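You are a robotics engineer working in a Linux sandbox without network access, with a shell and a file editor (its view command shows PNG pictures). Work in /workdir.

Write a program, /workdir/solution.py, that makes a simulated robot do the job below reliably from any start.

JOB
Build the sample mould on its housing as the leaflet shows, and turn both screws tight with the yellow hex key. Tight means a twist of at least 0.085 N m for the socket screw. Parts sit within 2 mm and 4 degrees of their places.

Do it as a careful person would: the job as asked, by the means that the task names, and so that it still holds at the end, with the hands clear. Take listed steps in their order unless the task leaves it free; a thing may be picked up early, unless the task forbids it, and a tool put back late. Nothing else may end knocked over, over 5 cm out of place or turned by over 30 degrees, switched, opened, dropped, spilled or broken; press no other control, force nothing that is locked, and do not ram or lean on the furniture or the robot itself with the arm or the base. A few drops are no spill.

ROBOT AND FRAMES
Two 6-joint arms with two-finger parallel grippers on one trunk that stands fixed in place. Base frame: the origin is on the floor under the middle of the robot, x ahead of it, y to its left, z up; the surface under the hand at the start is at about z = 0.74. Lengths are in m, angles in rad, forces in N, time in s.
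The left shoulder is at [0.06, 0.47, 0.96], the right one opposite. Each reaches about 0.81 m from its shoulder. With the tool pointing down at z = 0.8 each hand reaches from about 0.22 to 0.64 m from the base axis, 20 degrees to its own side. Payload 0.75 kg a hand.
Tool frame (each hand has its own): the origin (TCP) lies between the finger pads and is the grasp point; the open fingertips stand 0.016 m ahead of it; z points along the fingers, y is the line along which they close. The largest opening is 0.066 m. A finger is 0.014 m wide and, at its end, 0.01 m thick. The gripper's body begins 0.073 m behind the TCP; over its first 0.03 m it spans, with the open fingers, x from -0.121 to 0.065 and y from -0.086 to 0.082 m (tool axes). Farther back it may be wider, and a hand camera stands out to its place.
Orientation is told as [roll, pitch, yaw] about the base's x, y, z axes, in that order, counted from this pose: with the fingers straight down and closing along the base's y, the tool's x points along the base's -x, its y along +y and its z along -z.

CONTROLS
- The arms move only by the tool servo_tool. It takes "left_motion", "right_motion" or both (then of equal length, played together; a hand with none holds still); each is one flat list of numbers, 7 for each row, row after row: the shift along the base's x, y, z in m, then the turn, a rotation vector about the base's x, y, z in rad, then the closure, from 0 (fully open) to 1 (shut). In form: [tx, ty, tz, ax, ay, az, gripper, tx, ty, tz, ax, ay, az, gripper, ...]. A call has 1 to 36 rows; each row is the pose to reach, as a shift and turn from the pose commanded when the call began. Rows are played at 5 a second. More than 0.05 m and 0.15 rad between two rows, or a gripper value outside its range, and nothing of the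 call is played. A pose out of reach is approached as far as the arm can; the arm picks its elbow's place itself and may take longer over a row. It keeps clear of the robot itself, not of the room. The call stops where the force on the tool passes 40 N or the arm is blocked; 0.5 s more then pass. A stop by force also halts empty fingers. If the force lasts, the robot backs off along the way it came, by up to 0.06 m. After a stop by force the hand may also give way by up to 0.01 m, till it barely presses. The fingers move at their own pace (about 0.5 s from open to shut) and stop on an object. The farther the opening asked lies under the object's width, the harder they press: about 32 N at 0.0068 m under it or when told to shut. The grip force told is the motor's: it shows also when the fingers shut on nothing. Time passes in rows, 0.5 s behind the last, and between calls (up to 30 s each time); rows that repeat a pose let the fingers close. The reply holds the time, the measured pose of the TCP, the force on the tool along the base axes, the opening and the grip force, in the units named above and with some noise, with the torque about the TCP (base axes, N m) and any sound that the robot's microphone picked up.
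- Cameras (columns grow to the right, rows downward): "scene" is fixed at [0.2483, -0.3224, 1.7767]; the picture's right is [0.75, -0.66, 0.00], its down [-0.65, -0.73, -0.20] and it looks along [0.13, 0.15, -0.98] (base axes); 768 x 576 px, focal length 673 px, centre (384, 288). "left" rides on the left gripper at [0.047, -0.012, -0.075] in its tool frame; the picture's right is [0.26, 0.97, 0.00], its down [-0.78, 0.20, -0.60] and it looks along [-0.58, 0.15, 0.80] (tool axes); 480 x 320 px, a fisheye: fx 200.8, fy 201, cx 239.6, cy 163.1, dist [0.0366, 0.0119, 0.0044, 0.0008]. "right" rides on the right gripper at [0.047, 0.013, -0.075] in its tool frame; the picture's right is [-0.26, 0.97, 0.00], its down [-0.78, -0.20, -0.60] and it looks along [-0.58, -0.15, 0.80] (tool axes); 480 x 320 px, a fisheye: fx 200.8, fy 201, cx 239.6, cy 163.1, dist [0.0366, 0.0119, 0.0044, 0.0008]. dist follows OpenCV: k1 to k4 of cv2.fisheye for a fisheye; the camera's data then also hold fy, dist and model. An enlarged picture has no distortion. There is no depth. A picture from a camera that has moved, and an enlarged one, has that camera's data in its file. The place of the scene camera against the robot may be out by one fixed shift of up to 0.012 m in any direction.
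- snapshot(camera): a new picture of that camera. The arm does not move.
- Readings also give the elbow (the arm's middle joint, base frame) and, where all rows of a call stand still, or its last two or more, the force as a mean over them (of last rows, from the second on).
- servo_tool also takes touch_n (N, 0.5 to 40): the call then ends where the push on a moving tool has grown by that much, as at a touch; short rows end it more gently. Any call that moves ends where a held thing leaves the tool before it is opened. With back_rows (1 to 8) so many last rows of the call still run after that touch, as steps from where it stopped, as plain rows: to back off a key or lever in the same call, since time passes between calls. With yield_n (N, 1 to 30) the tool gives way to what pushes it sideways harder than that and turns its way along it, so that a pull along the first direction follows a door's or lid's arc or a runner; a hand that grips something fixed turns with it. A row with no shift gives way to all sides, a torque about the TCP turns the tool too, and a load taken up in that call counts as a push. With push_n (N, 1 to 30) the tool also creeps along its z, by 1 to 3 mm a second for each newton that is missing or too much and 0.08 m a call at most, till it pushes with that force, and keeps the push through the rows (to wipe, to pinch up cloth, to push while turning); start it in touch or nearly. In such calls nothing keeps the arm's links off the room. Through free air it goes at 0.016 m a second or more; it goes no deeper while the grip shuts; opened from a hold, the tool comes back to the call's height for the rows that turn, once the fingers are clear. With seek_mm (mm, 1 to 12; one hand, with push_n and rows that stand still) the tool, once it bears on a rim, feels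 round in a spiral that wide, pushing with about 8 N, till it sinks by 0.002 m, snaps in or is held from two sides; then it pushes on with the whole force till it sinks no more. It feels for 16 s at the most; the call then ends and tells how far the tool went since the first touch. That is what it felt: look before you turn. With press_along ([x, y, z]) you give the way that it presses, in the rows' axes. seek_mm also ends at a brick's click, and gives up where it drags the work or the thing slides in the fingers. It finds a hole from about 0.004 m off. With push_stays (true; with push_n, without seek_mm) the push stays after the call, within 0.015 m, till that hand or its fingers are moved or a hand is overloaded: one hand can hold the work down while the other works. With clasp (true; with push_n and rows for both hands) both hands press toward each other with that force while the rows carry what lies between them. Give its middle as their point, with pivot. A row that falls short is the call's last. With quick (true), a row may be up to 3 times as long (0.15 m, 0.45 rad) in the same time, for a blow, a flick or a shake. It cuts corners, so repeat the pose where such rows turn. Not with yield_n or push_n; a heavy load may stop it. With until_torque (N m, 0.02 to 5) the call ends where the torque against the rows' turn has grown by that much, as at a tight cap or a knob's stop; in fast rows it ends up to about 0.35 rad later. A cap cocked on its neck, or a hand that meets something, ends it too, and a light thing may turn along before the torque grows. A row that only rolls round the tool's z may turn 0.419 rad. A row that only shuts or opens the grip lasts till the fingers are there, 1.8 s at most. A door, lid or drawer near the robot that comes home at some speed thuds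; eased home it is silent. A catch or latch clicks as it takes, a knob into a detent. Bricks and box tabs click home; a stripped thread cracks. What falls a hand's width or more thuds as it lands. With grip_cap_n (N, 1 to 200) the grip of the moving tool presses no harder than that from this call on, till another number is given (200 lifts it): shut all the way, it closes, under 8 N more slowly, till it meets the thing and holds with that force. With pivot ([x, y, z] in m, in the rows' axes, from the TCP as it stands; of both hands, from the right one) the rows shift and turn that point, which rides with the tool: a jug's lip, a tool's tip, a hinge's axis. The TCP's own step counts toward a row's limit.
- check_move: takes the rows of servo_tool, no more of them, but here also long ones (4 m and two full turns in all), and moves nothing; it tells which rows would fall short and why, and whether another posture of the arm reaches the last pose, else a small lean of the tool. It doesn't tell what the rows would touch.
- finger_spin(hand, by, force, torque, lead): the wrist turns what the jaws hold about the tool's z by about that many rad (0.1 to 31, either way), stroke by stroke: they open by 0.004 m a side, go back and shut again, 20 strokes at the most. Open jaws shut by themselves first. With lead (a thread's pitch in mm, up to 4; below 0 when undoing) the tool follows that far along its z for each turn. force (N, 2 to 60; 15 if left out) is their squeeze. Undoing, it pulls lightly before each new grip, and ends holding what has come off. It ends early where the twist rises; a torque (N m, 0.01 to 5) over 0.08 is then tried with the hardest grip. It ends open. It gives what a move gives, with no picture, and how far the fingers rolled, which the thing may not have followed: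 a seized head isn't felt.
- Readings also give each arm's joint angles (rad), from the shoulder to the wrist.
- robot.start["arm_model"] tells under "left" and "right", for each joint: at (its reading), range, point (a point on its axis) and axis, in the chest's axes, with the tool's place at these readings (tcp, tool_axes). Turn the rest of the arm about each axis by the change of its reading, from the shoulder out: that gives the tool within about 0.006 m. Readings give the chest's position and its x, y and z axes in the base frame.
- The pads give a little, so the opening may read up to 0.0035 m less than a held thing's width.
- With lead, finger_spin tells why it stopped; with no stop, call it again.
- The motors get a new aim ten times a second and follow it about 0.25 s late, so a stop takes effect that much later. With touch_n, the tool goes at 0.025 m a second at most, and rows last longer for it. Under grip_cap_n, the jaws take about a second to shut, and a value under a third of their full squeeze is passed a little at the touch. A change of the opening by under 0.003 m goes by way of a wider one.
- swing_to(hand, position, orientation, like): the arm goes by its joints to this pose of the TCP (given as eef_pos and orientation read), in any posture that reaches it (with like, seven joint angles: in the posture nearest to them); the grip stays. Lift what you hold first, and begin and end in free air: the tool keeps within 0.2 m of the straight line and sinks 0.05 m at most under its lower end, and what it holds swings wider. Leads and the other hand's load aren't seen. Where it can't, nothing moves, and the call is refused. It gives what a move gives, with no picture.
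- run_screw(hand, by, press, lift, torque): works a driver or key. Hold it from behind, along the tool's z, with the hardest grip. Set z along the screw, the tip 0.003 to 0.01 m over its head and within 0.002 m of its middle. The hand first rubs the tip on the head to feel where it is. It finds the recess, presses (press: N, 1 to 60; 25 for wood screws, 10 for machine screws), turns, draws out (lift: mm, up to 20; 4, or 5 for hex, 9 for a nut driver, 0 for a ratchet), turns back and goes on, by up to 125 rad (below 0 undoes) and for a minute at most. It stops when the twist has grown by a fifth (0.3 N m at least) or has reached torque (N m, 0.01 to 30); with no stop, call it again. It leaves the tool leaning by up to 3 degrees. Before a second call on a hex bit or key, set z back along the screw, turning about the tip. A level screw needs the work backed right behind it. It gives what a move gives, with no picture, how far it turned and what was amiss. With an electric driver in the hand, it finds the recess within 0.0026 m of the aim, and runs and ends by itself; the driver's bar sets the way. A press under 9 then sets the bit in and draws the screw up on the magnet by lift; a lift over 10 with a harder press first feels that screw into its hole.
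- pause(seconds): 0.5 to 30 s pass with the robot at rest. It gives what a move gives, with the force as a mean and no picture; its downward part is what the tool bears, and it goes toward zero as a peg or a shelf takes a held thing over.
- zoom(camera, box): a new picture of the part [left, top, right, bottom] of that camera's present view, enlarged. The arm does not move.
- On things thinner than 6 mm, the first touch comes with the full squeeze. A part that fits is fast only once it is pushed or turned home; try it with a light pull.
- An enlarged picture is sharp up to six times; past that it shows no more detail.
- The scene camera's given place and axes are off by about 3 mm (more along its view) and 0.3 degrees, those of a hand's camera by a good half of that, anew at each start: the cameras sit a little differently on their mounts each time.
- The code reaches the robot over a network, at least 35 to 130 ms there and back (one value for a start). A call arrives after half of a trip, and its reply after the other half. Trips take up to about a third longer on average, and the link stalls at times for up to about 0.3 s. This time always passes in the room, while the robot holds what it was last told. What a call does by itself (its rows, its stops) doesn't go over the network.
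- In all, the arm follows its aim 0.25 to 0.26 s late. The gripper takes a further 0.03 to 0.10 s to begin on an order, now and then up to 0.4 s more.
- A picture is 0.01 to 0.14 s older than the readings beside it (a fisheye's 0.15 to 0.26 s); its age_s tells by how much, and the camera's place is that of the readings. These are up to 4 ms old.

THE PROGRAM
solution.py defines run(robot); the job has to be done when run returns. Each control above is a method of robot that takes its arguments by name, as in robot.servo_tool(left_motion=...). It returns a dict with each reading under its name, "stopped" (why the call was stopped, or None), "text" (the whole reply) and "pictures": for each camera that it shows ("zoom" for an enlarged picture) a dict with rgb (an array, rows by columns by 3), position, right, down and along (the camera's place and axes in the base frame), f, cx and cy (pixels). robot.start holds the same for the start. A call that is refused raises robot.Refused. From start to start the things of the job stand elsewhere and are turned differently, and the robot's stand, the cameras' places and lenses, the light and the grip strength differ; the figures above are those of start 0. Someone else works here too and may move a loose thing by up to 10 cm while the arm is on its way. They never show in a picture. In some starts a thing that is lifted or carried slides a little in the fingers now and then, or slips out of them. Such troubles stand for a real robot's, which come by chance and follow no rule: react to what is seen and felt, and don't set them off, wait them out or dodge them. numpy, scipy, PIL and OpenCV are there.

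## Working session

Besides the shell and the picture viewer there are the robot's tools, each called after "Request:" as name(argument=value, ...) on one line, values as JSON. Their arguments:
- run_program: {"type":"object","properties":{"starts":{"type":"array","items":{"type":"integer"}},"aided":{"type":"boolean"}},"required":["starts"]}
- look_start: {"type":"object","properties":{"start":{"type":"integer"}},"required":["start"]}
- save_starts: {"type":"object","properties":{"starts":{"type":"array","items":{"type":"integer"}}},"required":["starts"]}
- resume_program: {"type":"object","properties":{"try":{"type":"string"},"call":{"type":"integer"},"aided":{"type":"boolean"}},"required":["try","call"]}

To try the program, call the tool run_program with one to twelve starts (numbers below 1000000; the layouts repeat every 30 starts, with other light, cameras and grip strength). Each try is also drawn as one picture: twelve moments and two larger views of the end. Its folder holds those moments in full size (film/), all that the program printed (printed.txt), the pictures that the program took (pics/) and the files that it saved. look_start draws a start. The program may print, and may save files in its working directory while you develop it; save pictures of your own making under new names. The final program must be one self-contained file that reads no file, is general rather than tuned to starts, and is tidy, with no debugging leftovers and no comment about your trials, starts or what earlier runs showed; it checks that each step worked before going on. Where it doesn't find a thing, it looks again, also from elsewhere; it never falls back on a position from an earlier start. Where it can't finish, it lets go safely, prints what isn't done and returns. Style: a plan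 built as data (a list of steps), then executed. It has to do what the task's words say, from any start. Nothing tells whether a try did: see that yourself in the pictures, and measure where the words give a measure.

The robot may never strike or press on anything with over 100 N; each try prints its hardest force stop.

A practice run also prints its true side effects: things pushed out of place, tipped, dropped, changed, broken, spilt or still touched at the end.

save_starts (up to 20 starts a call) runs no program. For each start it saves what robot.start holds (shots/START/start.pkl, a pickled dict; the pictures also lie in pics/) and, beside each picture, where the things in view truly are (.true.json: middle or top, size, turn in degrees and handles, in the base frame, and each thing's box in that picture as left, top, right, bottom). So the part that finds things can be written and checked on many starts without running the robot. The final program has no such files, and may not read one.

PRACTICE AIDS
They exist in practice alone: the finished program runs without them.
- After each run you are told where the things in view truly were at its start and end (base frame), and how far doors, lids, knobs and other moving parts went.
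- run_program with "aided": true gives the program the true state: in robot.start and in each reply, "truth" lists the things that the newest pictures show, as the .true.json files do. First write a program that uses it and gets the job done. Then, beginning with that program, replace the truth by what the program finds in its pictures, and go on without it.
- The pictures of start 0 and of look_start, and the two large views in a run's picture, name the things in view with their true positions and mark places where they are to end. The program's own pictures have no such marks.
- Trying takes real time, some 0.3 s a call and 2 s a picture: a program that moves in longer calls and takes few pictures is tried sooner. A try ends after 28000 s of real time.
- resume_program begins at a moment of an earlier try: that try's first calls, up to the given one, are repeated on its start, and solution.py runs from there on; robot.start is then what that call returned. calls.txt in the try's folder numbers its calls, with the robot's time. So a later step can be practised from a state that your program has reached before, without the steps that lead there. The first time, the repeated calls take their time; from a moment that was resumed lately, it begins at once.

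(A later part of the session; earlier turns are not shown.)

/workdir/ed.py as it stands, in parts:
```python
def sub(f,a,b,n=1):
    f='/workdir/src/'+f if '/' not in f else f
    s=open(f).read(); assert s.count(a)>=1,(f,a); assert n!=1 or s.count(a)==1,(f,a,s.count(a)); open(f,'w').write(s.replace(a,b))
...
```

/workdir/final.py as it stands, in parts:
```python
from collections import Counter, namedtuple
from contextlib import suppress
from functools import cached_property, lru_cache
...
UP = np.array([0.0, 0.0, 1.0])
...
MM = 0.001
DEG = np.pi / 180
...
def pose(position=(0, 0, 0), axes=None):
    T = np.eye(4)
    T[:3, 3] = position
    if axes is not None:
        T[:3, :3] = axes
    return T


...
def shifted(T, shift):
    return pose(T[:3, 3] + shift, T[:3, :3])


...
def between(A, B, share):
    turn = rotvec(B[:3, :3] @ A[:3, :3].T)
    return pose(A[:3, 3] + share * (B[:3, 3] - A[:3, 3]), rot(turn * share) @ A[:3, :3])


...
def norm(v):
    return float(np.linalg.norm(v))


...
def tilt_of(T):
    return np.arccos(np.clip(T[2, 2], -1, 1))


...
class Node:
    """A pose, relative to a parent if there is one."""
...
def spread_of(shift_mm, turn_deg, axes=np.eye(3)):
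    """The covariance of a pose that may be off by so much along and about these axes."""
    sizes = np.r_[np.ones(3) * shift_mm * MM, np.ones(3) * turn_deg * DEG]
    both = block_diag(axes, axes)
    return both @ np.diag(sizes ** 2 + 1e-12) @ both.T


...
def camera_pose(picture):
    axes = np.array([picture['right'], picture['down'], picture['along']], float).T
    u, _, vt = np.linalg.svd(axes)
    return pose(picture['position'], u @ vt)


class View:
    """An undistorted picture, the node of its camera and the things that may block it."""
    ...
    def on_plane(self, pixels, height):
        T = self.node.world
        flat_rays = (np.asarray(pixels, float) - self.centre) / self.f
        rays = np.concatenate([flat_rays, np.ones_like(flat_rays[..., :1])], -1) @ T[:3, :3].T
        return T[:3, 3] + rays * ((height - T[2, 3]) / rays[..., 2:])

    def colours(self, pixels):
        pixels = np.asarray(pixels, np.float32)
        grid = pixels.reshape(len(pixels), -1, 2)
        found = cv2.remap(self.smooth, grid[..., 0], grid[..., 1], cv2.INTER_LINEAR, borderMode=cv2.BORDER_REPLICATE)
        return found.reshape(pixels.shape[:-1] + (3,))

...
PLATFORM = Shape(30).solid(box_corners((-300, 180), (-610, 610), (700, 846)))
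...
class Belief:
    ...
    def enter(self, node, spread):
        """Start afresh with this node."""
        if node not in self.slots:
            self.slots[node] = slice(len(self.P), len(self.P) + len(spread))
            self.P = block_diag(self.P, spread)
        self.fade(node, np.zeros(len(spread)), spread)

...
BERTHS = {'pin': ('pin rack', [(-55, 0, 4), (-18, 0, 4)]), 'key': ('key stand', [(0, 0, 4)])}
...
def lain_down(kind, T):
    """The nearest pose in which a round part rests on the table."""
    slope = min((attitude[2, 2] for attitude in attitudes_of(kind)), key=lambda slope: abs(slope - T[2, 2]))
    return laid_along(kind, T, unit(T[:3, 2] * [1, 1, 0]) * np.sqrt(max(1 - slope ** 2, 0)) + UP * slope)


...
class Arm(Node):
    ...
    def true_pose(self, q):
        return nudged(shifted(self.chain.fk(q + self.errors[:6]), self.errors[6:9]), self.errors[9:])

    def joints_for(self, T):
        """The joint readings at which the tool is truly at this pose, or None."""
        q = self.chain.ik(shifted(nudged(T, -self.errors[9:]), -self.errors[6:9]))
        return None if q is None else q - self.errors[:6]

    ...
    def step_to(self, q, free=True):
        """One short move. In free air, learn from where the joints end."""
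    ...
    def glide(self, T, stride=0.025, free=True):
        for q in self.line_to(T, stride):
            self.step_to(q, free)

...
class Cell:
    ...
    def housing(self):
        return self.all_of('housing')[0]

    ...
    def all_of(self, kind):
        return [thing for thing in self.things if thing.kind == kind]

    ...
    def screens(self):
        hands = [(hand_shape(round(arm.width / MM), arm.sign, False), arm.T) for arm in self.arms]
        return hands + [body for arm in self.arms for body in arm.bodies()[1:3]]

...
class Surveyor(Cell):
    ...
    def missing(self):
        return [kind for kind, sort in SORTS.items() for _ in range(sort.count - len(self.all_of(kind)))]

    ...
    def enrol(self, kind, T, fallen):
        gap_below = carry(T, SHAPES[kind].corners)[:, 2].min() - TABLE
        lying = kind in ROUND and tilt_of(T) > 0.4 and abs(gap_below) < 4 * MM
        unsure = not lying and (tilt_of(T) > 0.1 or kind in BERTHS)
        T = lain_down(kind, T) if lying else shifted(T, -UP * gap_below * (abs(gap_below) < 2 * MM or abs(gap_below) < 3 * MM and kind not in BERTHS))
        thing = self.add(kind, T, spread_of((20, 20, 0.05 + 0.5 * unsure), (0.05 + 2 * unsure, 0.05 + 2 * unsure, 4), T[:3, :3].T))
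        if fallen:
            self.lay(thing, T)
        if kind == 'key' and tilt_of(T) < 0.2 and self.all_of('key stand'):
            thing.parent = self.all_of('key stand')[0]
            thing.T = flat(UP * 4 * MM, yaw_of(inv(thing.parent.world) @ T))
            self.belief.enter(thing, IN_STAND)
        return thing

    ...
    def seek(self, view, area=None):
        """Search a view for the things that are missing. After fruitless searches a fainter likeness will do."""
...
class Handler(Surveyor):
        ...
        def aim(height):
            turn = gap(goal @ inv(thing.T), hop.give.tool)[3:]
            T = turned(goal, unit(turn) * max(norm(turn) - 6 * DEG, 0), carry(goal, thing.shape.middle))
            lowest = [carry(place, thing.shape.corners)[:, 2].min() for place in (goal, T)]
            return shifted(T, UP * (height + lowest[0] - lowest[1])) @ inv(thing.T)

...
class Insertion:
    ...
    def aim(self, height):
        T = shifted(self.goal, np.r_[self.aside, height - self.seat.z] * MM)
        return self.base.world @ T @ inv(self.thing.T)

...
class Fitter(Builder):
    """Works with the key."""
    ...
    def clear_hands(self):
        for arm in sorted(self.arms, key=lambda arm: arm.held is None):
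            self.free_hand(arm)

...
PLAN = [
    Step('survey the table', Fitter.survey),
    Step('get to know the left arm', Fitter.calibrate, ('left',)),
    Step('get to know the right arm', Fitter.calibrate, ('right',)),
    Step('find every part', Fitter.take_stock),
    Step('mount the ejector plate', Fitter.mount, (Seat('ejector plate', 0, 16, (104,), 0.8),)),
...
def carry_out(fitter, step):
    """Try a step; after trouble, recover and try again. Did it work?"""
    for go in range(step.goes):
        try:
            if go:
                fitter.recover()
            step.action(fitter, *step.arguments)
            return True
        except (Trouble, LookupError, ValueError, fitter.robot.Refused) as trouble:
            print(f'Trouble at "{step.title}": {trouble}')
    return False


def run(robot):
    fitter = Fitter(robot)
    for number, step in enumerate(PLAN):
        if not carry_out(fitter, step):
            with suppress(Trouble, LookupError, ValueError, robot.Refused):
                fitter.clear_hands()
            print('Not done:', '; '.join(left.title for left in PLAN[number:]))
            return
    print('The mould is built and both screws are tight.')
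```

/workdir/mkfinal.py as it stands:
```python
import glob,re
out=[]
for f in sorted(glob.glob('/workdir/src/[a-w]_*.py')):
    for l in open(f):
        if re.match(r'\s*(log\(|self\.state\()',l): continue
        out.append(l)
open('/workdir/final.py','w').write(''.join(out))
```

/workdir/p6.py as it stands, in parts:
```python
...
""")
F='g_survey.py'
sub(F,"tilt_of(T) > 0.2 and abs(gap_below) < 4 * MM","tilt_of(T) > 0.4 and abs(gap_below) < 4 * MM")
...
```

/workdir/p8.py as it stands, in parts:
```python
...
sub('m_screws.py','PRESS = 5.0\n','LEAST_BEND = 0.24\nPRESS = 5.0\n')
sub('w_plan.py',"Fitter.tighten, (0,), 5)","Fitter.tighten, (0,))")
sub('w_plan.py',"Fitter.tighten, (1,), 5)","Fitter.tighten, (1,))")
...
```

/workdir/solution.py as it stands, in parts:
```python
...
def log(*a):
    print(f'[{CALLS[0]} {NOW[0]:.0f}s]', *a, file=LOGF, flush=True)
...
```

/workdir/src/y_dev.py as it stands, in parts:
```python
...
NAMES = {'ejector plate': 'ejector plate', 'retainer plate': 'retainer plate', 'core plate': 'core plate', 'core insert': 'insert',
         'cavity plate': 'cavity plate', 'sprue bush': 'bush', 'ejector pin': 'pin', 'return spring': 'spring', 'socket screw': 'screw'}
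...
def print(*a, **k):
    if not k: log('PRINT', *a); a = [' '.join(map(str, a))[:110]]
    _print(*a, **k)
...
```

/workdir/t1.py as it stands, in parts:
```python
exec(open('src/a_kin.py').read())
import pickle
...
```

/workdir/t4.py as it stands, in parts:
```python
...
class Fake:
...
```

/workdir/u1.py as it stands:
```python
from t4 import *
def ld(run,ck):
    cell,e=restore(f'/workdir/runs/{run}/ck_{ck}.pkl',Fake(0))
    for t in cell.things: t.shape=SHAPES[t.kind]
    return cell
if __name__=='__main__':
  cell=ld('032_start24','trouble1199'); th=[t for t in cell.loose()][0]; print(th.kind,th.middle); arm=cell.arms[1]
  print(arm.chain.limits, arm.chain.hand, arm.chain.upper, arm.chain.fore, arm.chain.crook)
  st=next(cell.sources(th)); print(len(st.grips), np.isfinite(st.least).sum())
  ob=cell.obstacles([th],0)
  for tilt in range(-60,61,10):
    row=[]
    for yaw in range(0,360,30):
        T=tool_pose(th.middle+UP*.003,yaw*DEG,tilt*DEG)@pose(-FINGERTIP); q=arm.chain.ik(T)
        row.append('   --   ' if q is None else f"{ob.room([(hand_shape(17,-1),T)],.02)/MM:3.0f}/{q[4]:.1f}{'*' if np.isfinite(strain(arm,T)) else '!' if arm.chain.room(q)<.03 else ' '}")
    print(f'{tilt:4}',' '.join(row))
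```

```bash
cd /workdir && cat src/k_build.py
```

```text
# ---------------------------------------------------------------- building

# A part's place in the housing's axes, and the heights of its foot at which it meets something on its way; in mm.
Seat = namedtuple('Seat', 'kind x z gates within')
SEATED = spread_of((0.4, 0.4, 0.15), (0.3, 0.3, 0.6))
DROPPED_IN = spread_of((0.6, 0.6, 1.2), (1.2, 1.2, 0.8))


def place_of(seat, above=0):
    return pose(np.array([seat.x, 0, seat.z + above]) * MM)


def goal_of(hop, seat):
    """The pose in which this hop brings its part to the seat."""
    return place_of(seat) @ inv(hop.give.station.T) @ hop.give.T @ inv(hop.take.T) @ hop.take.station.T


class Builder(Handler):
    """Sets parts into the mould."""

    def __init__(self, robot):
        super().__init__(robot)
        self.seat, self.filled = None, []

    def seat_stations(self, seat, thing):
        """Where a part may be let go: in its place or, well down on the guide posts, a little above it."""
        obstacles, stations = self.obstacles([thing], 0), []
        for drop in [0] + [drop for drop in (8, 16, 26) if seat.z + drop < seat.gates[-1] - 20]:
            T, lift = self.base_of(seat).world @ place_of(seat, drop), (seat.gates[0] - seat.z - drop + 14) * MM
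            stations.append(Station(self.arms, seat.kind, T, obstacles, lift, (7, 4), 0.35 * drop, weight=2, lifted=False,
                                    poses=spun(T, 24) if seat.kind == 'key' else None))
        return stations

    def bring_nearer(self, seat):
        """One move that brings a part nearer to this seat. If it ends with the part in hand, return the last hop."""
        things = [thing for thing in self.loose() if thing.kind == seat.kind]
        if not things:
            raise Trouble(f'no {seat.kind} is to be seen')
        chains = [(thing, self.chain_to(thing, self.seat_stations(seat, thing))) for thing in things if not self.burdens(thing)]
        chains = [(thing, chain) for thing, chain in chains if chain]
        if not chains:
            return self.make_way(things[0])
        thing, chain = min(chains, key=lambda option: option[1][0].cost)
        self.pick(thing, chain[0])
        return chain[0] if len(chain) == 1 else self.put(thing, chain[0])

    def fetch(self, seat):
        """Take up a part for this seat, by way of the table if need be; return its last hop."""
        for _ in range(10):
            with suppress(Changed):
                hop = self.bring_nearer(seat)
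                if hop:
                    return hop
        raise Trouble(f'the {seat.kind} does not come within reach')

    def base_of(self, seat):
        return self.all_of('key stand')[0] if seat.kind == 'key' else self.housing

    def post_helper(self, arm, marks, poses):
        """Let the other hand look on, out of the way of these poses."""
        postures = [arm.q] + [q for q in map(arm.joints_for, poses) if q is not None]
        T = self.vantage(arm.other, marks, [body for q in postures for body in arm.bodies(q, loaded=False)])
        if T is not None and T is not arm.other.T:
            rows = self.free_route(arm.other, arm.other.joints_for(T))
            if rows is not None:
                self.go(arm.other, rows)

    def watch(self, arm, things, points, sure):
        """Measure things with every camera that sees these points."""
        arm.other.rest()
        views = [self.hand_view(arm, points)]
        if in_sight(self.scene.world[:3, 3], points, [], self.screens()).mean() > 0.3:
            views.append(self.scene_view(points))
        if np.abs(arm.other.fisheye(points).mean(0) / arm.other.lens[2] - 0.5).max() < 0.35:
            views.append(self.hand_view(arm.other, points))
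        if arm.held:
            self.check_hold(arm.held, views)
        fit = self.study(views, things, sure)
        if not fit:
            raise Trouble(f'the {sure[0].kind} is not seen where it should be')
        return fit

    def watch_seat(self, arm, thing, seat):
        base = self.base_of(seat)
        around = box_corners((seat.x - 35, seat.x + 35), (-27, 27), (seat.gates[0] - 15, seat.gates[0] + 5))
        points = np.vstack([thing.corners, carry(base.world, around * MM)])
        fit = self.watch(arm, [t for t in self.things if t is thing or base in t.lineage()], points, [thing])
        for earlier in self.filled if seat.kind == 'pin' or seat.kind == 'retainer plate' and arm.held else ():
            pin = self.occupant(earlier)
            if earlier.kind == 'pin' and pin and pin is not thing and fit.seen.get(pin, 0) > 40 and fit.quality([pin]) < 0.25:
                self.forget(pin)
                self.seat = earlier
                raise Trouble('a pin no longer stands in its place')

    def occupant(self, seat):
        return next((t for t in self.all_of(seat.kind) if t.parent is self.housing and abs(t.T[0, 3] / MM - seat.x) < 8), None)

    def mount(self, seat):
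        """Fill this seat, and first any earlier one that has lost its part."""
        for each in [earlier for earlier in self.filled if not self.occupant(earlier)] + [seat]:
            self.seat = each
            self.find(each.kind)
            self.fill(each)
        self.filled.append(seat)

    def set_in(self, hop, seat, goal):
        insertion = Insertion(self, hop, seat, goal)
        insertion.approach()
        insertion.run()

    def fill(self, seat):
        thing = self.occupant(seat)
        if thing:
            hop = self.revisit(thing, seat)
        else:
            hop = self.fetch(seat)
            thing = hop.arm.held
            self.set_in(hop, seat, goal_of(hop, seat))
        for _ in range(3):
            if self.seated(hop.arm, thing, seat):
                return
            hop = hop._replace(take=hop.give)
            self.take_hold(thing, hop)
            insertion = Insertion(self, hop, seat, place_of(seat))
            hop.arm.glide(insertion.aim(insertion.height + 2), free=False)
            insertion.run()
        raise Trouble(f'the {seat.kind} does not come to rest in its place')

    def revisit(self, thing, seat):
        """Bring the hands back to a seat, one of them ready to take the part in it."""
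        hop = min((station.best() for station in self.seat_stations(seat, thing)), key=lambda option: option[0])[1]
        if hop is None:
            raise Trouble(f'no hand reaches the place of the {seat.kind}')
        self.open_hand(hop.arm, hop.take.opening)
        self.travel(hop.arm, shifted(hop.take.tool, UP * hop.take.station.lift))
        self.post_helper(hop.arm, thing.corners, [hop.take.tool])
        return hop

    def seated(self, arm, thing, seat):
        """Look whether a part that was let go lies in its place."""
        try:
            self.watch_seat(arm, thing, seat)
        except Trouble:
            if self.seat is seat:
                self.forget(thing)
            raise
        step = gap(place_of(seat), thing.T)
        log('seated', seat.kind, mmdeg(step))
        if step[2] > 1.6 * MM or norm(step[3:5]) > (8 if seat.kind == 'screw' else 3) * DEG:
            return False
        thing.T = shifted(place_of(seat), step[:3] * [1, 1, 0])
        self.belief.enter(thing, SEATED)
        return True

    def look_into_seat(self):
        """A part that was lost over the mould may have fallen into its place."""
        seat = self.seat
        lost = [at for kind, at in self.letdowns[-1:] if seat and kind == seat.kind and kind in self.missing()]
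        if lost and not self.occupant(seat) and norm((lost[0] - self.housing.middle)[:2]) < 0.08:
            thing = self.add(seat.kind, place_of(seat), DROPPED_IN)
            thing.parent = self.housing
            try:
                self.watch_seat(self.revisit(thing, seat).arm, thing, seat)
            except Trouble:
                self.things.remove(thing)


class Insertion:
    """Lowers a held thing to its goal, which is told in the axes of the housing or of the key's stand.

    From the height of free fall down it is guided on all sides, and may be let go if the hand gets no lower.
    """

    def __init__(self, cell, hop, seat, goal):
        self.cell, self.hop, self.arm, self.thing, self.seat, self.goal = cell, hop, hop.arm, hop.arm.held, seat, goal
        self.foot = carry(inv(goal), np.array([seat.x, 0, seat.z]) * MM)
        self.base, self.aside = cell.base_of(seat), np.zeros(2)
        drop = (inv(self.base.world) @ hop.give.station.T)[2, 3] / MM - seat.z
        self.floor = seat.z + (drop + 2 if drop > 4 else 0)
        self.free_fall = min(self.floor + 12, seat.gates[-1] - 4)

    def aim(self, height):
        T = shifted(self.goal, np.r_[self.aside, height - self.seat.z] * MM)
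        return self.base.world @ T @ inv(self.thing.T)

    @property
    def height(self):
        return carry(inv(self.base.world) @ self.thing.world, self.foot)[2] / MM

    def measure(self):
        cell, arm = self.cell, self.arm
        cell.watch_seat(arm, self.thing, self.seat)
        room = cell.obstacles().room([(arm.shape, self.aim(self.free_fall))], 0)
        log('  room', round(room / MM, 1))
        if self.seat.kind != 'key' and (room < -1.5 * MM or cell.has_slid(arm, self.hop, 0.012, 20 * DEG)):
            raise Trouble(f'the {self.thing.kind} has slid in the fingers')

    def lower(self):
        """Go down, slowly and only when well aimed at each gate, till the part stops; is it home?"""
        arm, seat, point, stalls = self.arm, self.seat, carry(self.thing.T, self.foot), 0
        for count in range(50):
            height = self.height
            gates = [gate for gate in seat.gates if gate < height + 2]
            ahead = height - max(gates + [self.floor])
            astray = norm(arm.miss(self.aim(height), point)[:2]) / MM - seat.within - 0.02 * count
            log('  lower', round(height, 1), mmdeg(arm.miss(self.aim(height), point)), arm.wrench[:3], stalls)
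            if height < self.floor - 0.3 or stalls > (3 if height < self.floor + 1.5 else 4):
                break
            step = min(2.5, ahead + 1 - 1.5 * astray) if gates and ahead > 0.5 and not stalls else 2.5 + 1.5 * stalls
            if ahead > 7 and not stalls:
                arm.step_to(arm.joints_for(self.aim(height - min(ahead - 4, 9))), free=False)
            else:
                dither = 0.8 * MM * heading(2.4 * count) * (stalls > 0 and height > self.floor + 2)
                arm.creep(shifted(self.aim(height - step), dither), point)
            stalls = stalls + 1 if step > (2 if ahead > 1 else 1) and height - self.height < 0.3 else 0
        return self.height < self.floor + 2.8

    def approach(self):
        arm, seat = self.arm, self.seat
        self.cell.travel(arm, self.aim(seat.gates[0] + 14))
        corners = SHAPES[seat.kind].corners
        half = np.abs(corners[corners[:, 2] < 0.03, :2]).max(0) / MM + 2
        marks = box_corners(seat.x + half[0] * np.array([-1, 0, 1]), (-half[1], half[1]), (seat.gates[0] + 2,))
        self.cell.post_helper(arm, carry(self.base.world, marks * MM), [self.aim(self.floor)])
        self.measure()
        arm.glide(self.aim(seat.gates[0] + 3.5), 0.006)

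    def feel_way_in(self):
        for attempt in range(12):
            self.measure()
            with suppress(Stopped):
                if self.lower():
                    return
            log(' STUCK', self.height)
            if attempt and self.height < self.free_fall:
                return
            self.aside = 0.45 * np.sqrt(attempt) * heading(2.4 * attempt)[:2]
            self.arm.glide(self.aim(self.height + 3.5), free=False)
        raise Trouble(f'the {self.thing.kind} does not go in')

    def run(self):
        """Set the thing in and let go; after trouble, draw it back out."""
        try:
            self.feel_way_in()
        except Trouble:
            if not self.arm.emptied and self.height < self.seat.gates[0] + 5:
                self.arm.glide(self.aim(self.seat.gates[0] + 10), 0.008, free=False)
            raise
        if self.seat.kind == 'key':
            self.cell.release(self.arm, self.hop, self.base, self.goal, IN_STAND)
        else:
            self.cell.release(self.arm, self.hop, self.base, place_of(self.seat), DROPPED_IN)
```

```bash
cd /workdir && grep -n "joints_for" src/*.py | cut -c1-170; grep -n "def on_plane" -B2 -A8 src/c_fit.py; grep -n "on_plane" *.py | head -3; cat sm1.txt sm2.txt
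```

```text
src/f_arm.py:53:    def joints_for(self, T):
src/f_arm.py:188:        path = [self.joints_for(between(self.T, T, (k + 1) / count)) for k in range(count)]
src/g_cell.py:76:        postures, reach = [arm.joints_for(T) for T in tools], [norm((T[:3, 3] - arm.chain.shoulder)[:2]) for T in tools]
src/g_cell.py:147:        goal = arm.joints_for(T)
src/g_cell.py:187:            seen = in_sight(self.scene.world[:3, 3], spots, [], arm.bodies(arm.joints_for(T)))
src/g_cell.py:285:            q = arm.joints_for(options[k])
src/h_grips.py:162:        q, options = arm.joints_for(tool), [(np.inf, 0)]
src/k_build.py:63:        postures = [arm.q] + [q for q in map(arm.joints_for, poses) if q is not None]
src/k_build.py:66:            rows = self.free_route(arm.other, arm.other.joints_for(T))
src/k_build.py:213:                arm.step_to(arm.joints_for(self.aim(height - min(ahead - 4, 9))), free=False)
src/m_screws.py:73:            q = self.arm.joints_for(self.aim(height, angle + turn * inward))
51-        return np.all((pixels > border) & (pixels < self.size - 1 - border), -1)
52-
53:    def on_plane(self, pixels, height):
54-        T = self.node.world
55-        flat_rays = (np.asarray(pixels, float) - self.centre) / self.f
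56-        rays = np.concatenate([flat_rays, np.ones_like(flat_rays[..., :1])], -1) @ T[:3, :3].T
57-        return T[:3, 3] + rays * ((height - T[2, 3]) / rays[..., 2:])
58-
59-    def colours(self, pixels):
60-        pixels = np.asarray(pixels, np.float32)
61-        grid = pixels.reshape(len(pixels), -1, 2)
e18.py:8:            P=whole.on_plane([(u+a,v+b) for a in range(0,193,24) for b in range(0,145,24)],TABLE)
final.py:400:    def on_plane(self, pixels, height):
solution.py:400:    def on_plane(self, pixels, height):
survey the table True 19 1s
get to know the left arm True 29 1s
get to know the right arm True 40 2s
find every part True 40 2s
mount the ejector plate True 157 6s
stand the first ejector pin True 222 11s
stand the second ejector pin True 287 15s
mount the retainer plate True 409 20s
mount the first return spring True 484 25s
mount the second return spring True 557 29s
mount the core plate True 632 32s
set the core insert in True 694 34s
mount the cavity plate True 752 36s
set the sprue bush in True 867 40s
set the first screw in True 921 44s
set the second screw in True 980 45s
survey the table True 19 2s
get to know the left arm True 29 2s
get to know the right arm True 40 3s
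find every part True 109 11s
Trouble at "mount the ejector plate": the ejector plate has left the left hand
mount the ejector plate True 311 22s
Trouble at "stand the first ejector pin": the pin has left the right hand
stand the first ejector pin True 427 35s
stand the second ejector pin True 508 41s
```

```bash
cd /workdir && cat src/g_cell.py
```

```text
# ---------------------------------------------------------------- the work cell: free paths and looks

BENCH = np.array([[-0.272, 0.32], [-0.52, 0.52]])
CARRYING_HEIGHT = 0.045


def tool_pose(position, yaw, tilt=0.0):
    """The tool pointing down and, by the tilt, towards the heading that its camera looks in."""
    return pose(position, rot(UP * yaw) @ rot([0, -tilt, 0]) @ TOOL_DOWN)


class Cell:
    """The robot and all that is known of the things before it."""

    def __init__(self, robot):
        self.robot, self.belief, self.things, self.errand = robot, Belief(), [], None
        self.arms = [Arm(robot, side, self.belief) for side in ('left', 'right')]
        self.arms[0].other, self.arms[1].other = self.arms[::-1]
        self.overview = robot.start['pictures']['scene']
        self.scene = Node(camera_pose(self.overview))
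        self.belief.enter(self.scene, spread_of((5, 5, 8), 0.3))
        self.rest_poses = {arm: self.rest_pose(arm) for arm in self.arms}

    @property
    def housing(self):
        return self.all_of('housing')[0]

    @property
    def base_shift(self):
        """Where the robot stands in the frame that the cameras have agreed on."""
        return np.mean([arm.errors[6:9] for arm in self.arms], 0)

    def add(self, kind, T, spread):
        thing = Thing(kind, T)
        self.things.append(thing)
        self.belief.enter(thing, spread)
        return thing

    def all_of(self, kind):
        return [thing for thing in self.things if thing.kind == kind]

    def loose(self):
        return [thing for thing in self.things if thing.parent is None and not thing.fixed]

    def inland(self, points):
        """How far these points stay from the edges of the bench that the housing is bolted to."""
        offsets = (points - self.housing.middle)[..., :2]
        return np.minimum(offsets - BENCH[:, 0], BENCH[:, 1] - offsets).min()

    def obstacles(self, without=(), table=TABLE):
        bodies = [(t.shape, t.world) for t in self.things if t not in without and t.parent not in self.arms]
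        return Obstacles(bodies + [(PLATFORM, pose(self.base_shift))], table)

    # -- moving

    def raised(self, arm, q, height):
        """The posture with the tool lifted: straight up or, near the end of its reach, round the shoulder."""
        T, points, axes = arm.chain.frames(q)
        wrist = points[3] - points[0]
        far = norm(wrist + UP * height) > max(norm(wrist), 0.6)
        lifted = arm.chain.ik(shifted(T, rot(-axes[1] * height / norm(wrist)) @ wrist - wrist if far else UP * height))
        return q if lifted is None or np.abs(lifted - q).max() > 1.2 else lifted

    def hoisted(self, arm, q, height):
        """The posture with the tool lifted by the shoulder alone."""
        return q - np.eye(6)[1] * height / max(norm((arm.chain.fk(q)[:3, 3] - arm.chain.shoulder)[:2]), 0.2)

    def low_route(self, arm, goal, bulge, lift):
        """The corners of a way that keeps the load as low as the things below allow, and the risk of that way."""
        obstacles, load, (first, last) = self.obstacles(), arm.held, (arm.true_pose(q) for q in (arm.q, goal))
        shares = np.linspace(0, 1, len(self.rows_along(arm, [arm.q, goal])) // 2 + 2)
        aside = bulge * unit(np.cross(gap(first, last)[:3], UP))
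        tools = [shifted(arm.true_pose(arm.q + share * (goal - arm.q)), aside * np.sin(np.pi * share)) for share in shares]
        postures, reach = [arm.joints_for(T) for T in tools], [norm((T[:3, 3] - arm.chain.shoulder)[:2]) for T in tools]
        if any(q is None for q in postures) or max(reach) > max(reach[0], reach[-1], 0.55) + 0.01:
            return np.inf, []
        feet = np.array([carry(T @ load.T, load.shape.corners)[:, 2].min() - TABLE for T in tools])
        heights = np.where(shares % 1 == 0, np.maximum(feet, CARRYING_HEIGHT), CARRYING_HEIGHT)
        for k, q in enumerate(postures):
            while heights[k] < 0.25 and obstacles.room(arm.bodies(lift(arm, q, heights[k] - feet[k])), 0.025) < 0.025:
                heights[k] += 0.012
        heights = (heights - 0.04 * np.maximum(np.abs(np.subtract(*np.indices((len(shares),) * 2))) - 1, 0)).max(1)
        corners = [arm.q] + [lift(arm, q, rise) for q, rise in zip(postures, heights - feet)] + [goal]
        if min(map(arm.chain.room, corners[1:-1])) < 0.02 or np.abs(np.diff(corners, axis=0)).max() > 0.8:
            return np.inf, []
        middles = np.array([carry(T @ load.T, load.shape.middle) for T in tools])
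        brinks = np.clip([(0.08 - self.inland(middle)) / 0.06 for middle in middles], 0, 1)
        return (heights + 0.3 * brinks)[1:] @ np.maximum(np.linalg.norm(np.diff(middles, axis=0), axis=1), 0.02), corners

    def routes(self, arm, goal):
        """Ways to a posture, by their corners: direct, low with a load, over the top, drawn in, and at last by random ones."""
        start, random = arm.q, np.random.default_rng(0)

        def by_way_of(height, middle):
            up, down = ([q] + [self.raised(arm, q, h) for h in sorted({0.04, height})] for q in (start, goal))
            return up + middle + down[::-1]

        def tucked(q):
            return np.array([q[0], -0.35, 1.75, 0, 1.5, q[5]])

        if np.abs(goal - start).max() < 0.5:
            yield [start, goal]
        for lift in (self.raised, self.hoisted) if arm.held else ():
            lows = [self.low_route(arm, goal, bulge, lift) for bulge in (0, 0.05, -0.05, 0.1, -0.1, 0.16, -0.16)]
            yield from (corners for _, corners in sorted(lows, key=lambda low: low[0]) if corners)
        for height in (0.04, 0.09, 0.15, 0.22):
            yield by_way_of(height, [])
        for height, middle in product((0.08, 0.16), ([(start + goal) / 2], [start, goal])):
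            yield by_way_of(height, [tucked(q) for q in middle])
        for _ in range(25):
            q = tucked((start + goal) / 2) + random.normal(size=6) * [0.4, 0.3, 0.25, 0.4, 0.3, 0.8]
            if arm.chain.room(q) > 0.1 and q[4] > 0.3:
                yield by_way_of(random.uniform(0.05, 0.2), [q])

    def rows_along(self, arm, corners):
        """Joint readings along a route, one to a row, with rounded corners and a soft start and stop."""
        fine = np.vstack([np.linspace(a, b, 9)[:-1] for a, b in zip(corners, corners[1:])] + corners[-1:])
        poses = [arm.chain.fk(q) for q in fine]
        steps = [gap(a, b) for a, b in zip(poses, poses[1:])]
        clock = np.cumsum([0] + [max(norm(s[:3]) / 0.036, norm(s[3:]) / 0.125, 1e-6) for s in steps])
        times = np.linspace(0, clock[-1], int(clock[-1]) + 2)
        rows = np.array([np.interp(times, clock, column) for column in fine.T]).T
        padded = np.vstack([rows[:1], rows, rows[-1:], rows[-1:]])
        return (padded[:-2] + padded[1:-1] + padded[2:]) / 3

    def free_route(self, arm, goal, care=1.0):
        obstacles, partner = self.obstacles(), Obstacles(arm.other.bodies(), 0)
        ends = [(arm.true_pose(q)[:3, 3], obstacles.room(arm.bodies(q), 0.02)) for q in (arm.q, goal)]
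        apart = min(0.045, 0.8 * partner.room(arm.bodies(), 0.06))

        def free(q):
            bodies = arm.bodies(q)
            margin = min([0.02 * care] + [min(0.7 * care * room, room) - MM
                                          + care * norm((bodies[0][1][:3, 3] - at) * [0.15, 0.15, 0.04]) for at, room in ends])
            return obstacles.room(bodies, 0.02) >= margin and partner.room(bodies, 0.05) >= apart

        for corners in self.routes(arm, goal) if free(goal) else ():
            rows = self.rows_along(arm, corners)
            if all(free(q) for q in rows[::-1]) and all(free(q) for q in (rows[1:] + rows[:-1]) / 2):
                return list(rows)
        return None

    def travel(self, arm, T, alone=False):
        """Bring the tool to a pose by the roomiest kind of path; the other arm makes way if need be."""
        goal = arm.joints_for(T)
        self.errand = self.errand if alone else (arm, T)
        if goal is None or arm.chain.room(goal) < 0:
            raise Trouble(f'the {arm.side} hand cannot reach its place')
        for care in (1.0, 0.55, 0.55, 0.25):
            rows = self.free_route(arm, goal, care)
            if rows:
                return self.go(arm, rows)
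            for each in [arm.other] + [arm, arm.other] * (arm.held is None):
                if care < 1 and not alone and not self.parked(arm.other):
                    with suppress(Trouble):
                        self.park(each, alone=True)
        raise Trouble(f'the {arm.side} hand has no free path')

    def go(self, arm, rows):
        """Follow a route: step by step where it is narrow."""
        obstacles = self.obstacles()
        for narrow, stretch in groupby(rows, lambda q: obstacles.room(arm.bodies(q), 0.011) < 0.011):
            stretch = list(stretch)
            if narrow:
                for q in stretch:
                    arm.step_to(q)
            else:
                arm.follow(stretch + stretch[-1:])

    def open_hand(self, arm, opening):
        """Raise the empty hand till its fingers have room to move, and set them."""
        obstacles, hand = self.obstacles(), hand_shape(round(WIDEST / MM), arm.sign)
        postures = [self.raised(arm, arm.q, height) for height in np.arange(0, 0.16, 0.02)]
        count = np.argmax([obstacles.room([(hand, arm.true_pose(q))], 0.008) >= 0.008 for q in postures])
        if count:
            arm.follow(postures[1:count + 1] + postures[count:count + 1])
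        arm.play([arm.command] * 2, [opening] * 2)

    def rest_pose(self, arm):
        """A pose beside the robot in which this arm hides little of the table from the scene camera."""
        spots = box_corners(np.arange(0.22, 0.8, 0.04), np.arange(-0.7, 0.6, 0.04), (TABLE,))
        options = []
        for swing in arm.sign * np.array([1.2, 1.7, 2.2, 2.6]):
            T = tool_pose(arm.chain.shoulder + 0.265 * heading(swing) + UP * 0.12, swing)
            seen = in_sight(self.scene.world[:3, 3], spots, [], arm.bodies(arm.joints_for(T)))
            options.append((0.01 * abs(swing) - seen.mean(), T))
        return min(options, key=lambda option: option[0])[1]

    def parked(self, arm):
        return norm(gap(arm.T, self.rest_poses[arm])[:3]) < 0.06

    def park(self, arm, alone=False):
        if not self.parked(arm):
            self.travel(arm, self.rest_poses[arm], alone)

    # -- looking

    def screens(self):
        hands = [(hand_shape(round(arm.width / MM), arm.sign, False), arm.T) for arm in self.arms]
        return hands + [body for arm in self.arms for body in arm.bodies()[1:3]]

    def zoom(self, camera, pixels, size, least, node):
        """An enlarged view that takes in these pixels."""
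        low, high = pixels.min(0), pixels.max(0)
        extent = np.minimum(np.maximum(high - low, least), size)
        corner = np.clip((low + high - extent) / 2, 0, size - extent)
        box = [int(v) for v in np.r_[corner, corner + extent]]
        picture = self.robot.zoom(camera=camera, box=box)['pictures']['zoom']
        return View(picture, node, self.screens())

    def hand_view(self, arm, points, margin=10):
        arm.rest()
        size = arm.lens[2]
        pixels = arm.fisheye(points)
        pixels = np.clip(np.vstack([pixels - margin, pixels + margin]), size * [0.14, 0.02], size * [0.86, 0.98])
        return self.zoom(arm.side, pixels, size, 56, arm.camera)

    def scene_view(self, points, margin=8):
        whole = View(self.overview, self.scene)
        pixels = whole.project(points)[0]
        return self.zoom('scene', np.vstack([pixels - margin, pixels + margin]), whole.size, whole.size / 6, self.scene)

    def study(self, views, things, sure=(), least=0.45, tries=800):
        """Fit the things to the views. If the views bear them out, and each sure one too, learn from it and return the fit."""
        things = [t for t in things if any(v.inside(v.project(t.corners)[0], -20).any() for v in views) or t in sure]
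        if not things:
            return None
        fit = self.belief.fit(views, things, self.things).run(tries)
        if min([fit.quality()] + [fit.quality([thing]) for thing in sure]) < least:
            fit.undo()
            return None
        self.belief.absorb(fit)
        return fit

    def sights(self):
        return [thing for thing in self.things if thing.kind != 'leaflet']

    def find_fingertips(self, arm):
        """Learn where the camera sits against the open fingers."""
        tips = Node(np.eye(4), arm, fingertip_shape(arm.width / MM))
        view = self.hand_view(arm, carry(arm.T, np.vstack(tips.shape.lines)))
        view.screens = []
        fit = self.belief.fit([view], [tips]).run(2000)
        if fit.quality() < 0.7:
            fit.undo()
            return False
        self.belief.absorb(fit)
        return True

    def calibrate(self, side):
        """Learn an arm's errors from wide views of the table in different postures."""
        arm, learnt = self.arms[side == 'right'], []
        self.park(arm.other)
        bearing = np.arctan2(*(self.housing.middle - arm.chain.shoulder)[1::-1])
        for k, (reach, swing, yaw, tilt) in enumerate(((0.33, 0, 0, 0.2), (0.42, 0.4, -1.2, 0.3), (0.36, -0.15, 1.3, 0))):
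            position = arm.chain.shoulder + reach * heading(bearing + arm.sign * swing) - UP * (0.01 + 0.015 * k)
            self.travel(arm, tool_pose(position, bearing + arm.sign * yaw, tilt))
            if k == 0:
                self.find_fingertips(arm)
            view = self.hand_view(arm, carry(arm.camera.world, [[-0.7, -0.6, 1], [0.7, 0.45, 1]]), 0)
            learnt.append(bool(self.study([view], self.sights(), tries=2000)))
        if not any(learnt):
            raise Trouble(f'the {side} hand does not recognise the table')

    def vantage(self, arm, marks, avoid, floor=TABLE):
        """A pose from which this arm sees the marks well, and across the other arm's line of sight."""
        target = marks.mean(0)
        options = [arm.T]
        for distance, azimuth, slope, angle in product((0.17, 0.23, 0.3, 0.4), range(0, 360, 20), (20, 35, 50), (40, 52)):
            T = tool_pose((0, 0, 0), azimuth * DEG, (90 - slope - angle) * DEG)
            way = heading(azimuth * DEG) * np.cos(slope * DEG) - UP * np.sin(slope * DEG)
            options.append(shifted(T, target - distance * way - carry(T, arm.camera.T[:3, 3])))
        eyes = (np.array(options) @ arm.camera.T)[:, :3, 3]
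        distances = np.linalg.norm(target - eyes, axis=1)
        alike = (target - eyes) @ unit(target - arm.other.camera.world[:3, 3]) / distances
        costs = 0.5 * strain(arm, np.array(options)) + (distances / 0.2) ** 2 + 5 * alike ** 2
        framed = np.abs(arm.fisheye(marks) / arm.lens[2] - 0.5).max() < 0.33
        costs[0] += -1.5 if framed else np.inf
        obstacles, partner, best = self.obstacles(table=floor), Obstacles(avoid, 0), (np.inf, None)
        for k in np.argsort(costs):
            if costs[k] >= best[0]:
                break
            q = arm.joints_for(options[k])
            bodies = [] if q is None else arm.bodies(q)
            if bodies and obstacles.room(bodies, 0.03) >= 0.03 and partner.room(bodies, 0.06) >= 0.06:
                seen = in_sight(eyes[k], marks, [body[:2] for body in obstacles.bodies], bodies[:1] + avoid[:3])
                best = min(best, (costs[k] + 8 * (1 - seen.mean()) ** 2, k))
        return None if best[1] is None else options[best[1]]
```

```bash
cd /workdir && cat > p9.py <<'E'
from ed import *
between('c_fit.py','    def on_plane(self','    def colours(self','')
sub('k_build.py','arm.step_to(arm.joints_for(self.aim(height - min(ahead - 4, 9))), free=False)','arm.glide(self.aim(height - min(ahead - 4, 9)), free=False)')
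sub('g_survey.py',"""        T = lain_down(kind, T) if lying else shifted(T, -UP * gap_below * (abs(gap_below) < 2 * MM or abs(gap_below) < 3 * MM and kind not in BERTHS))
""","""        on_table = abs(gap_below) < (2 if kind in BERTHS else 3) * MM
        T = lain_down(kind, T) if lying else shifted(T, -UP * gap_below * on_table)
""")
sub('w_plan.py',"except (Trouble, LookupError, ValueError, fitter.robot.Refused) as trouble:","except Exception as trouble:")
sub('w_plan.py',"""            with suppress(Trouble, LookupError, ValueError, robot.Refused):
                fitter.clear_hands()
""","""            with suppress(Exception):
                fitter.clear_hands()
""")
sub('a_kin.py','from collections import Counter, namedtuple\n','''"""Builds the sample mould on its housing and turns both screws tight with the hex key.

The things are found, and the arms' errors learnt, by fitting edge models of the things to the pictures.
The steps of the job are listed in PLAN, at the end of this file. Each step checks its outcome;
after trouble the hands are freed, the things are found anew and the step is tried again.
"""

from collections import Counter, namedtuple
''')
E
python3 p9.py && python3 mkfinal.py && python3 lint.py final.py; cat u20.py; tail -n 8 sm1.txt sm2.txt; ls runs/035_start5[367]/ov/*scan* | head; cat t4.py | head -30
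```

```text
UNDEFINED top tilt
UNDEFINED top x
UNDEFINED top z
long lines []
comments ['# The parts that may tumble into any attitude, and the height at which their outline is much the same either way up.', "# How many there are, their hue in degrees (or 'dark' or 'grey'), their turns of symmetry, and whether they tip over.", '# -- moving', '# -- looking', '# Two faces to press on: their heading, distance, half length and heights, and how low the fingertips may end.', "# A part's place in the housing's axes, and the heights of its foot at which it meets something on its way; in mm."]
self attrs unknown set()
from t4 import *
import re
run=sys.argv[1]; kind='pin'; ims=[]
for n in sys.argv[2:]:
    cell,e=restore(f'/workdir/runs/{run}/ck_seek{n}.pkl',Fake(0))
    for t in cell.things: t.shape=SHAPES[t.kind]
    v=View(dict(rgb=e['rgb'],f=e['f'],cx=e['centre'][0]+.5,cy=e['centre'][1]+.5),e['node'],cell.screens()+[(PLATFORM, pose(cell.base_shift - [0.012, 0, 0]))]*(e['area'] is None))
    s=Search(v,cell.area if e['area'] is None else e['area'])
    o=sorted(s.find(kind,cell.things),key=lambda o:-o[0])
    print(n,'scene' if e['area'] is None else 'hand',' | '.join(f"{w:.2f} {np.round(T[:3,3],3)} {np.round(T[:2,2]/DEG)}" for w,T in o[:4]),flush=True)
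    t=cell.enrol(kind,o[0][1],False)
    vv=v.around(t.corners,60); ims+=[cv2.resize(overlay(vv,[t],cell.things),(300,300))]
Image.fromarray(np.hstack(ims)).save(f'v/{sys.argv[2]}.png')
==> sm1.txt <==
mount the second return spring True 557 29s
mount the core plate True 632 32s
set the core insert in True 694 34s
mount the cavity plate True 752 36s
set the sprue bush in True 867 40s
set the first screw in True 921 44s
set the second screw in True 980 45s
tighten the first screw True 1300 56s

==> sm2.txt <==
Trouble at "mount the ejector plate": the ejector plate has left the left hand
mount the ejector plate True 311 22s
Trouble at "stand the first ejector pin": the pin has left the right hand
stand the first ejector pin True 427 35s
stand the second ejector pin True 508 41s
Trouble at "mount the retainer plate": the retainer plate has left the right hand
mount the retainer plate True 657 50s
mount the first return spring True 751 54s
runs/035_start53/ov/0019_scan.jpg
runs/035_start53/ov/0868_scan.jpg
runs/035_start53/ov/1233_scan.jpg
runs/035_start56/ov/0019_scan.jpg
runs/035_start56/ov/1210_scan.jpg
runs/035_start56/ov/1323_scan.jpg
runs/035_start57/ov/0019_scan.jpg
runs/035_start57/ov/0156_scan.jpg
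runs/035_start57/ov/1329_scan.jpg
from dev import *
import os; os.chdir('/tmp'); exec(open('/workdir/src/y_dev.py').read()); os.chdir('/workdir')
print=_print; log=print if "-v" in sys.argv else (lambda *a: None); sys.argv=[a for a in sys.argv if a!="-v"]
SEATS=[s.arguments[0] for s in PLAN[4:16]]
class Fake:
    def __init__(s,n):
        s.start=pickle.load(open(f'shots/{n}/start.pkl','rb')); s.Refused=Exception
        tr={}
        for f in glob.glob(f'shots/{n}/pics/*.true.json'):
            d=json.load(open(f)); d=d if isinstance(d,list) else d.get('things',d)
            for t in d: tr[(t['name'],tuple(t['centre']))]=t
        s.start['truth']=list(tr.values())
if __name__=='__main__':
  for n in map(int,sys.argv[1:]):
    print('=== start',n)
    cell=Fitter(Fake(n)); from_truth(cell)
    for seat in SEATS:
        th=[t for t in cell.all_of(seat.kind) if t.parent is None]
        if not th: continue
        cell.chain_to(th[0],cell.seat_stations(seat,th[0]))
        th[0].parent=cell.housing; th[0].T=pose(np.array([seat.x,0,seat.z])*MM)
```

```bash
cd /workdir && cat > u23.py <<'E'
from u1 import *
for n in map(int,sys.argv[1:]):
    old=ld(f'035_start{n}','0'); fake=Fake(n%30); cell=Fitter(fake)
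    cell.overview=old.overview; cell.scene=Node(camera_pose(old.overview)); cell.belief.enter(cell.scene,spread_of((5,5,8),0.3))
    for a,b in zip(cell.arms,old.arms): a.q=b.q; a.T=a.true_pose(a.q)
    w=old.overview; rgb=np.array(Image.open(f'runs/035_start{n}/ov/0019_scan.jpg'))
    v=View(dict(rgb=rgb,f=4*w['f'],cx=4*w['cx'],cy=4*w['cy']),cell.scene,cell.screens()+[(PLATFORM,pose(cell.base_shift-[0.012,0,0]))])
    t0=time.time(); cell.seek(v); out=[]
    for kind in ('pin','screw'):
        ref=[t.middle-old.housing.middle for t in old.all_of(kind)]
        tru=np.array([t['centre'] for t in fake.start['truth'] if NAMES.get(t['name'])==kind]).reshape(-1,3)
        for t in cell.all_of(kind):
            out.append(f"{kind} tilt{tilt_of(t.T)/DEG:.0f} old{min([norm(t.middle-cell.housing.middle-r) for r in ref]+[9])/MM:.0f} tru{min([norm((t.middle-r)[:2]) for r in tru]+[9])/MM:.0f}")
    print(n,cell.missing(),old.missing(),out,f'{time.time()-t0:.0f}s',flush=True)
E
pkill -f "smoke.py 1 0 0"; tail -n 4 sm1.txt; (OMP_NUM_THREADS=1 timeout 500 python3 u23.py 55 56 57 84 53 44 97 48 49); tail -n 12 sm2.txt
```

```text
tighten the first screw True 1300 56s
tighten the second screw True 1562 66s
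put the key back True 1595 67s
take the hands away True 1597 67s
55 [] [] ['pin tilt0 old0 tru9', 'pin tilt1 old37 tru9', 'screw tilt0 old214 tru10', 'screw tilt0 old0 tru264'] 55s
56 [] [] ['pin tilt0 old0 tru12', 'pin tilt0 old0 tru13', 'screw tilt0 old0 tru11', 'screw tilt0 old0 tru10'] 53s
57 ['screw rack', 'key stand', 'key'] ['screw rack', 'key stand', 'key'] ['pin tilt0 old0 tru1', 'pin tilt0 old0 tru1', 'screw tilt0 old0 tru1', 'screw tilt0 old0 tru2'] 48s
84 [] [] ['pin tilt0 old0 tru16', 'pin tilt0 old0 tru16', 'screw tilt0 old0 tru16', 'screw tilt0 old0 tru265'] 43s
53 ['screw rack'] ['screw rack'] ['pin tilt0 old0 tru13', 'pin tilt0 old0 tru13', 'screw tilt0 old0 tru14', 'screw tilt0 old0 tru13'] 46s
44 [] [] ['pin tilt0 old0 tru5', 'pin tilt0 old0 tru5', 'screw tilt0 old0 tru6', 'screw tilt0 old0 tru4'] 56s
97 [] [] ['pin tilt0 old0 tru6', 'pin tilt0 old0 tru6', 'screw tilt0 old0 tru5', 'screw tilt0 old0 tru4'] 58s
48 [] [] ['pin tilt0 old0 tru10', 'pin tilt0 old0 tru10', 'screw tilt0 old0 tru455', 'screw tilt0 old0 tru9'] 58s
49 [] [] ['pin tilt0 old0 tru7', 'pin tilt0 old0 tru7', 'screw tilt0 old0 tru9', 'screw tilt0 old0 tru287'] 73s
mount the cavity plate True 1304 78s
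set the sprue bush in True 1383 82s
set the first screw in True 1523 98s
Trouble at "set the second screw in": no screw is to be seen
Trouble at "set the second screw in": no screw is to be seen
Trouble at "set the second screw in": no screw is to be seen
Trouble at "set the second screw in": no screw is to be seen
Trouble at "set the second screw in": no screw is to be seen
Trouble at "set the second screw in": no screw is to be seen
Trouble at "set the second screw in": no screw is to be seen
Trouble at "set the second screw in": the right hand was stopped: force
set the second screw in False 2271 225s
```

```bash
cd /workdir && pkill -f smoke.py; python3 mkfinal.py && cp final.py solution.py && cp final.py bak/final_036.py && cp -r src bak/src_036 && python3 -c "
import solution; print(len(solution.PLAN))" && grep -c "log(\|self.state" solution.py; df -h /workdir /tmp | tail -2; free -m | head -2
```

```text
20
1
/dev/vda        252G   14G   68G  17% /
/dev/vda        252G   14G   68G  17% /
               total        used        free      shared  buff/cache   available
Mem:            3987         386        3366          13         496        3601
```

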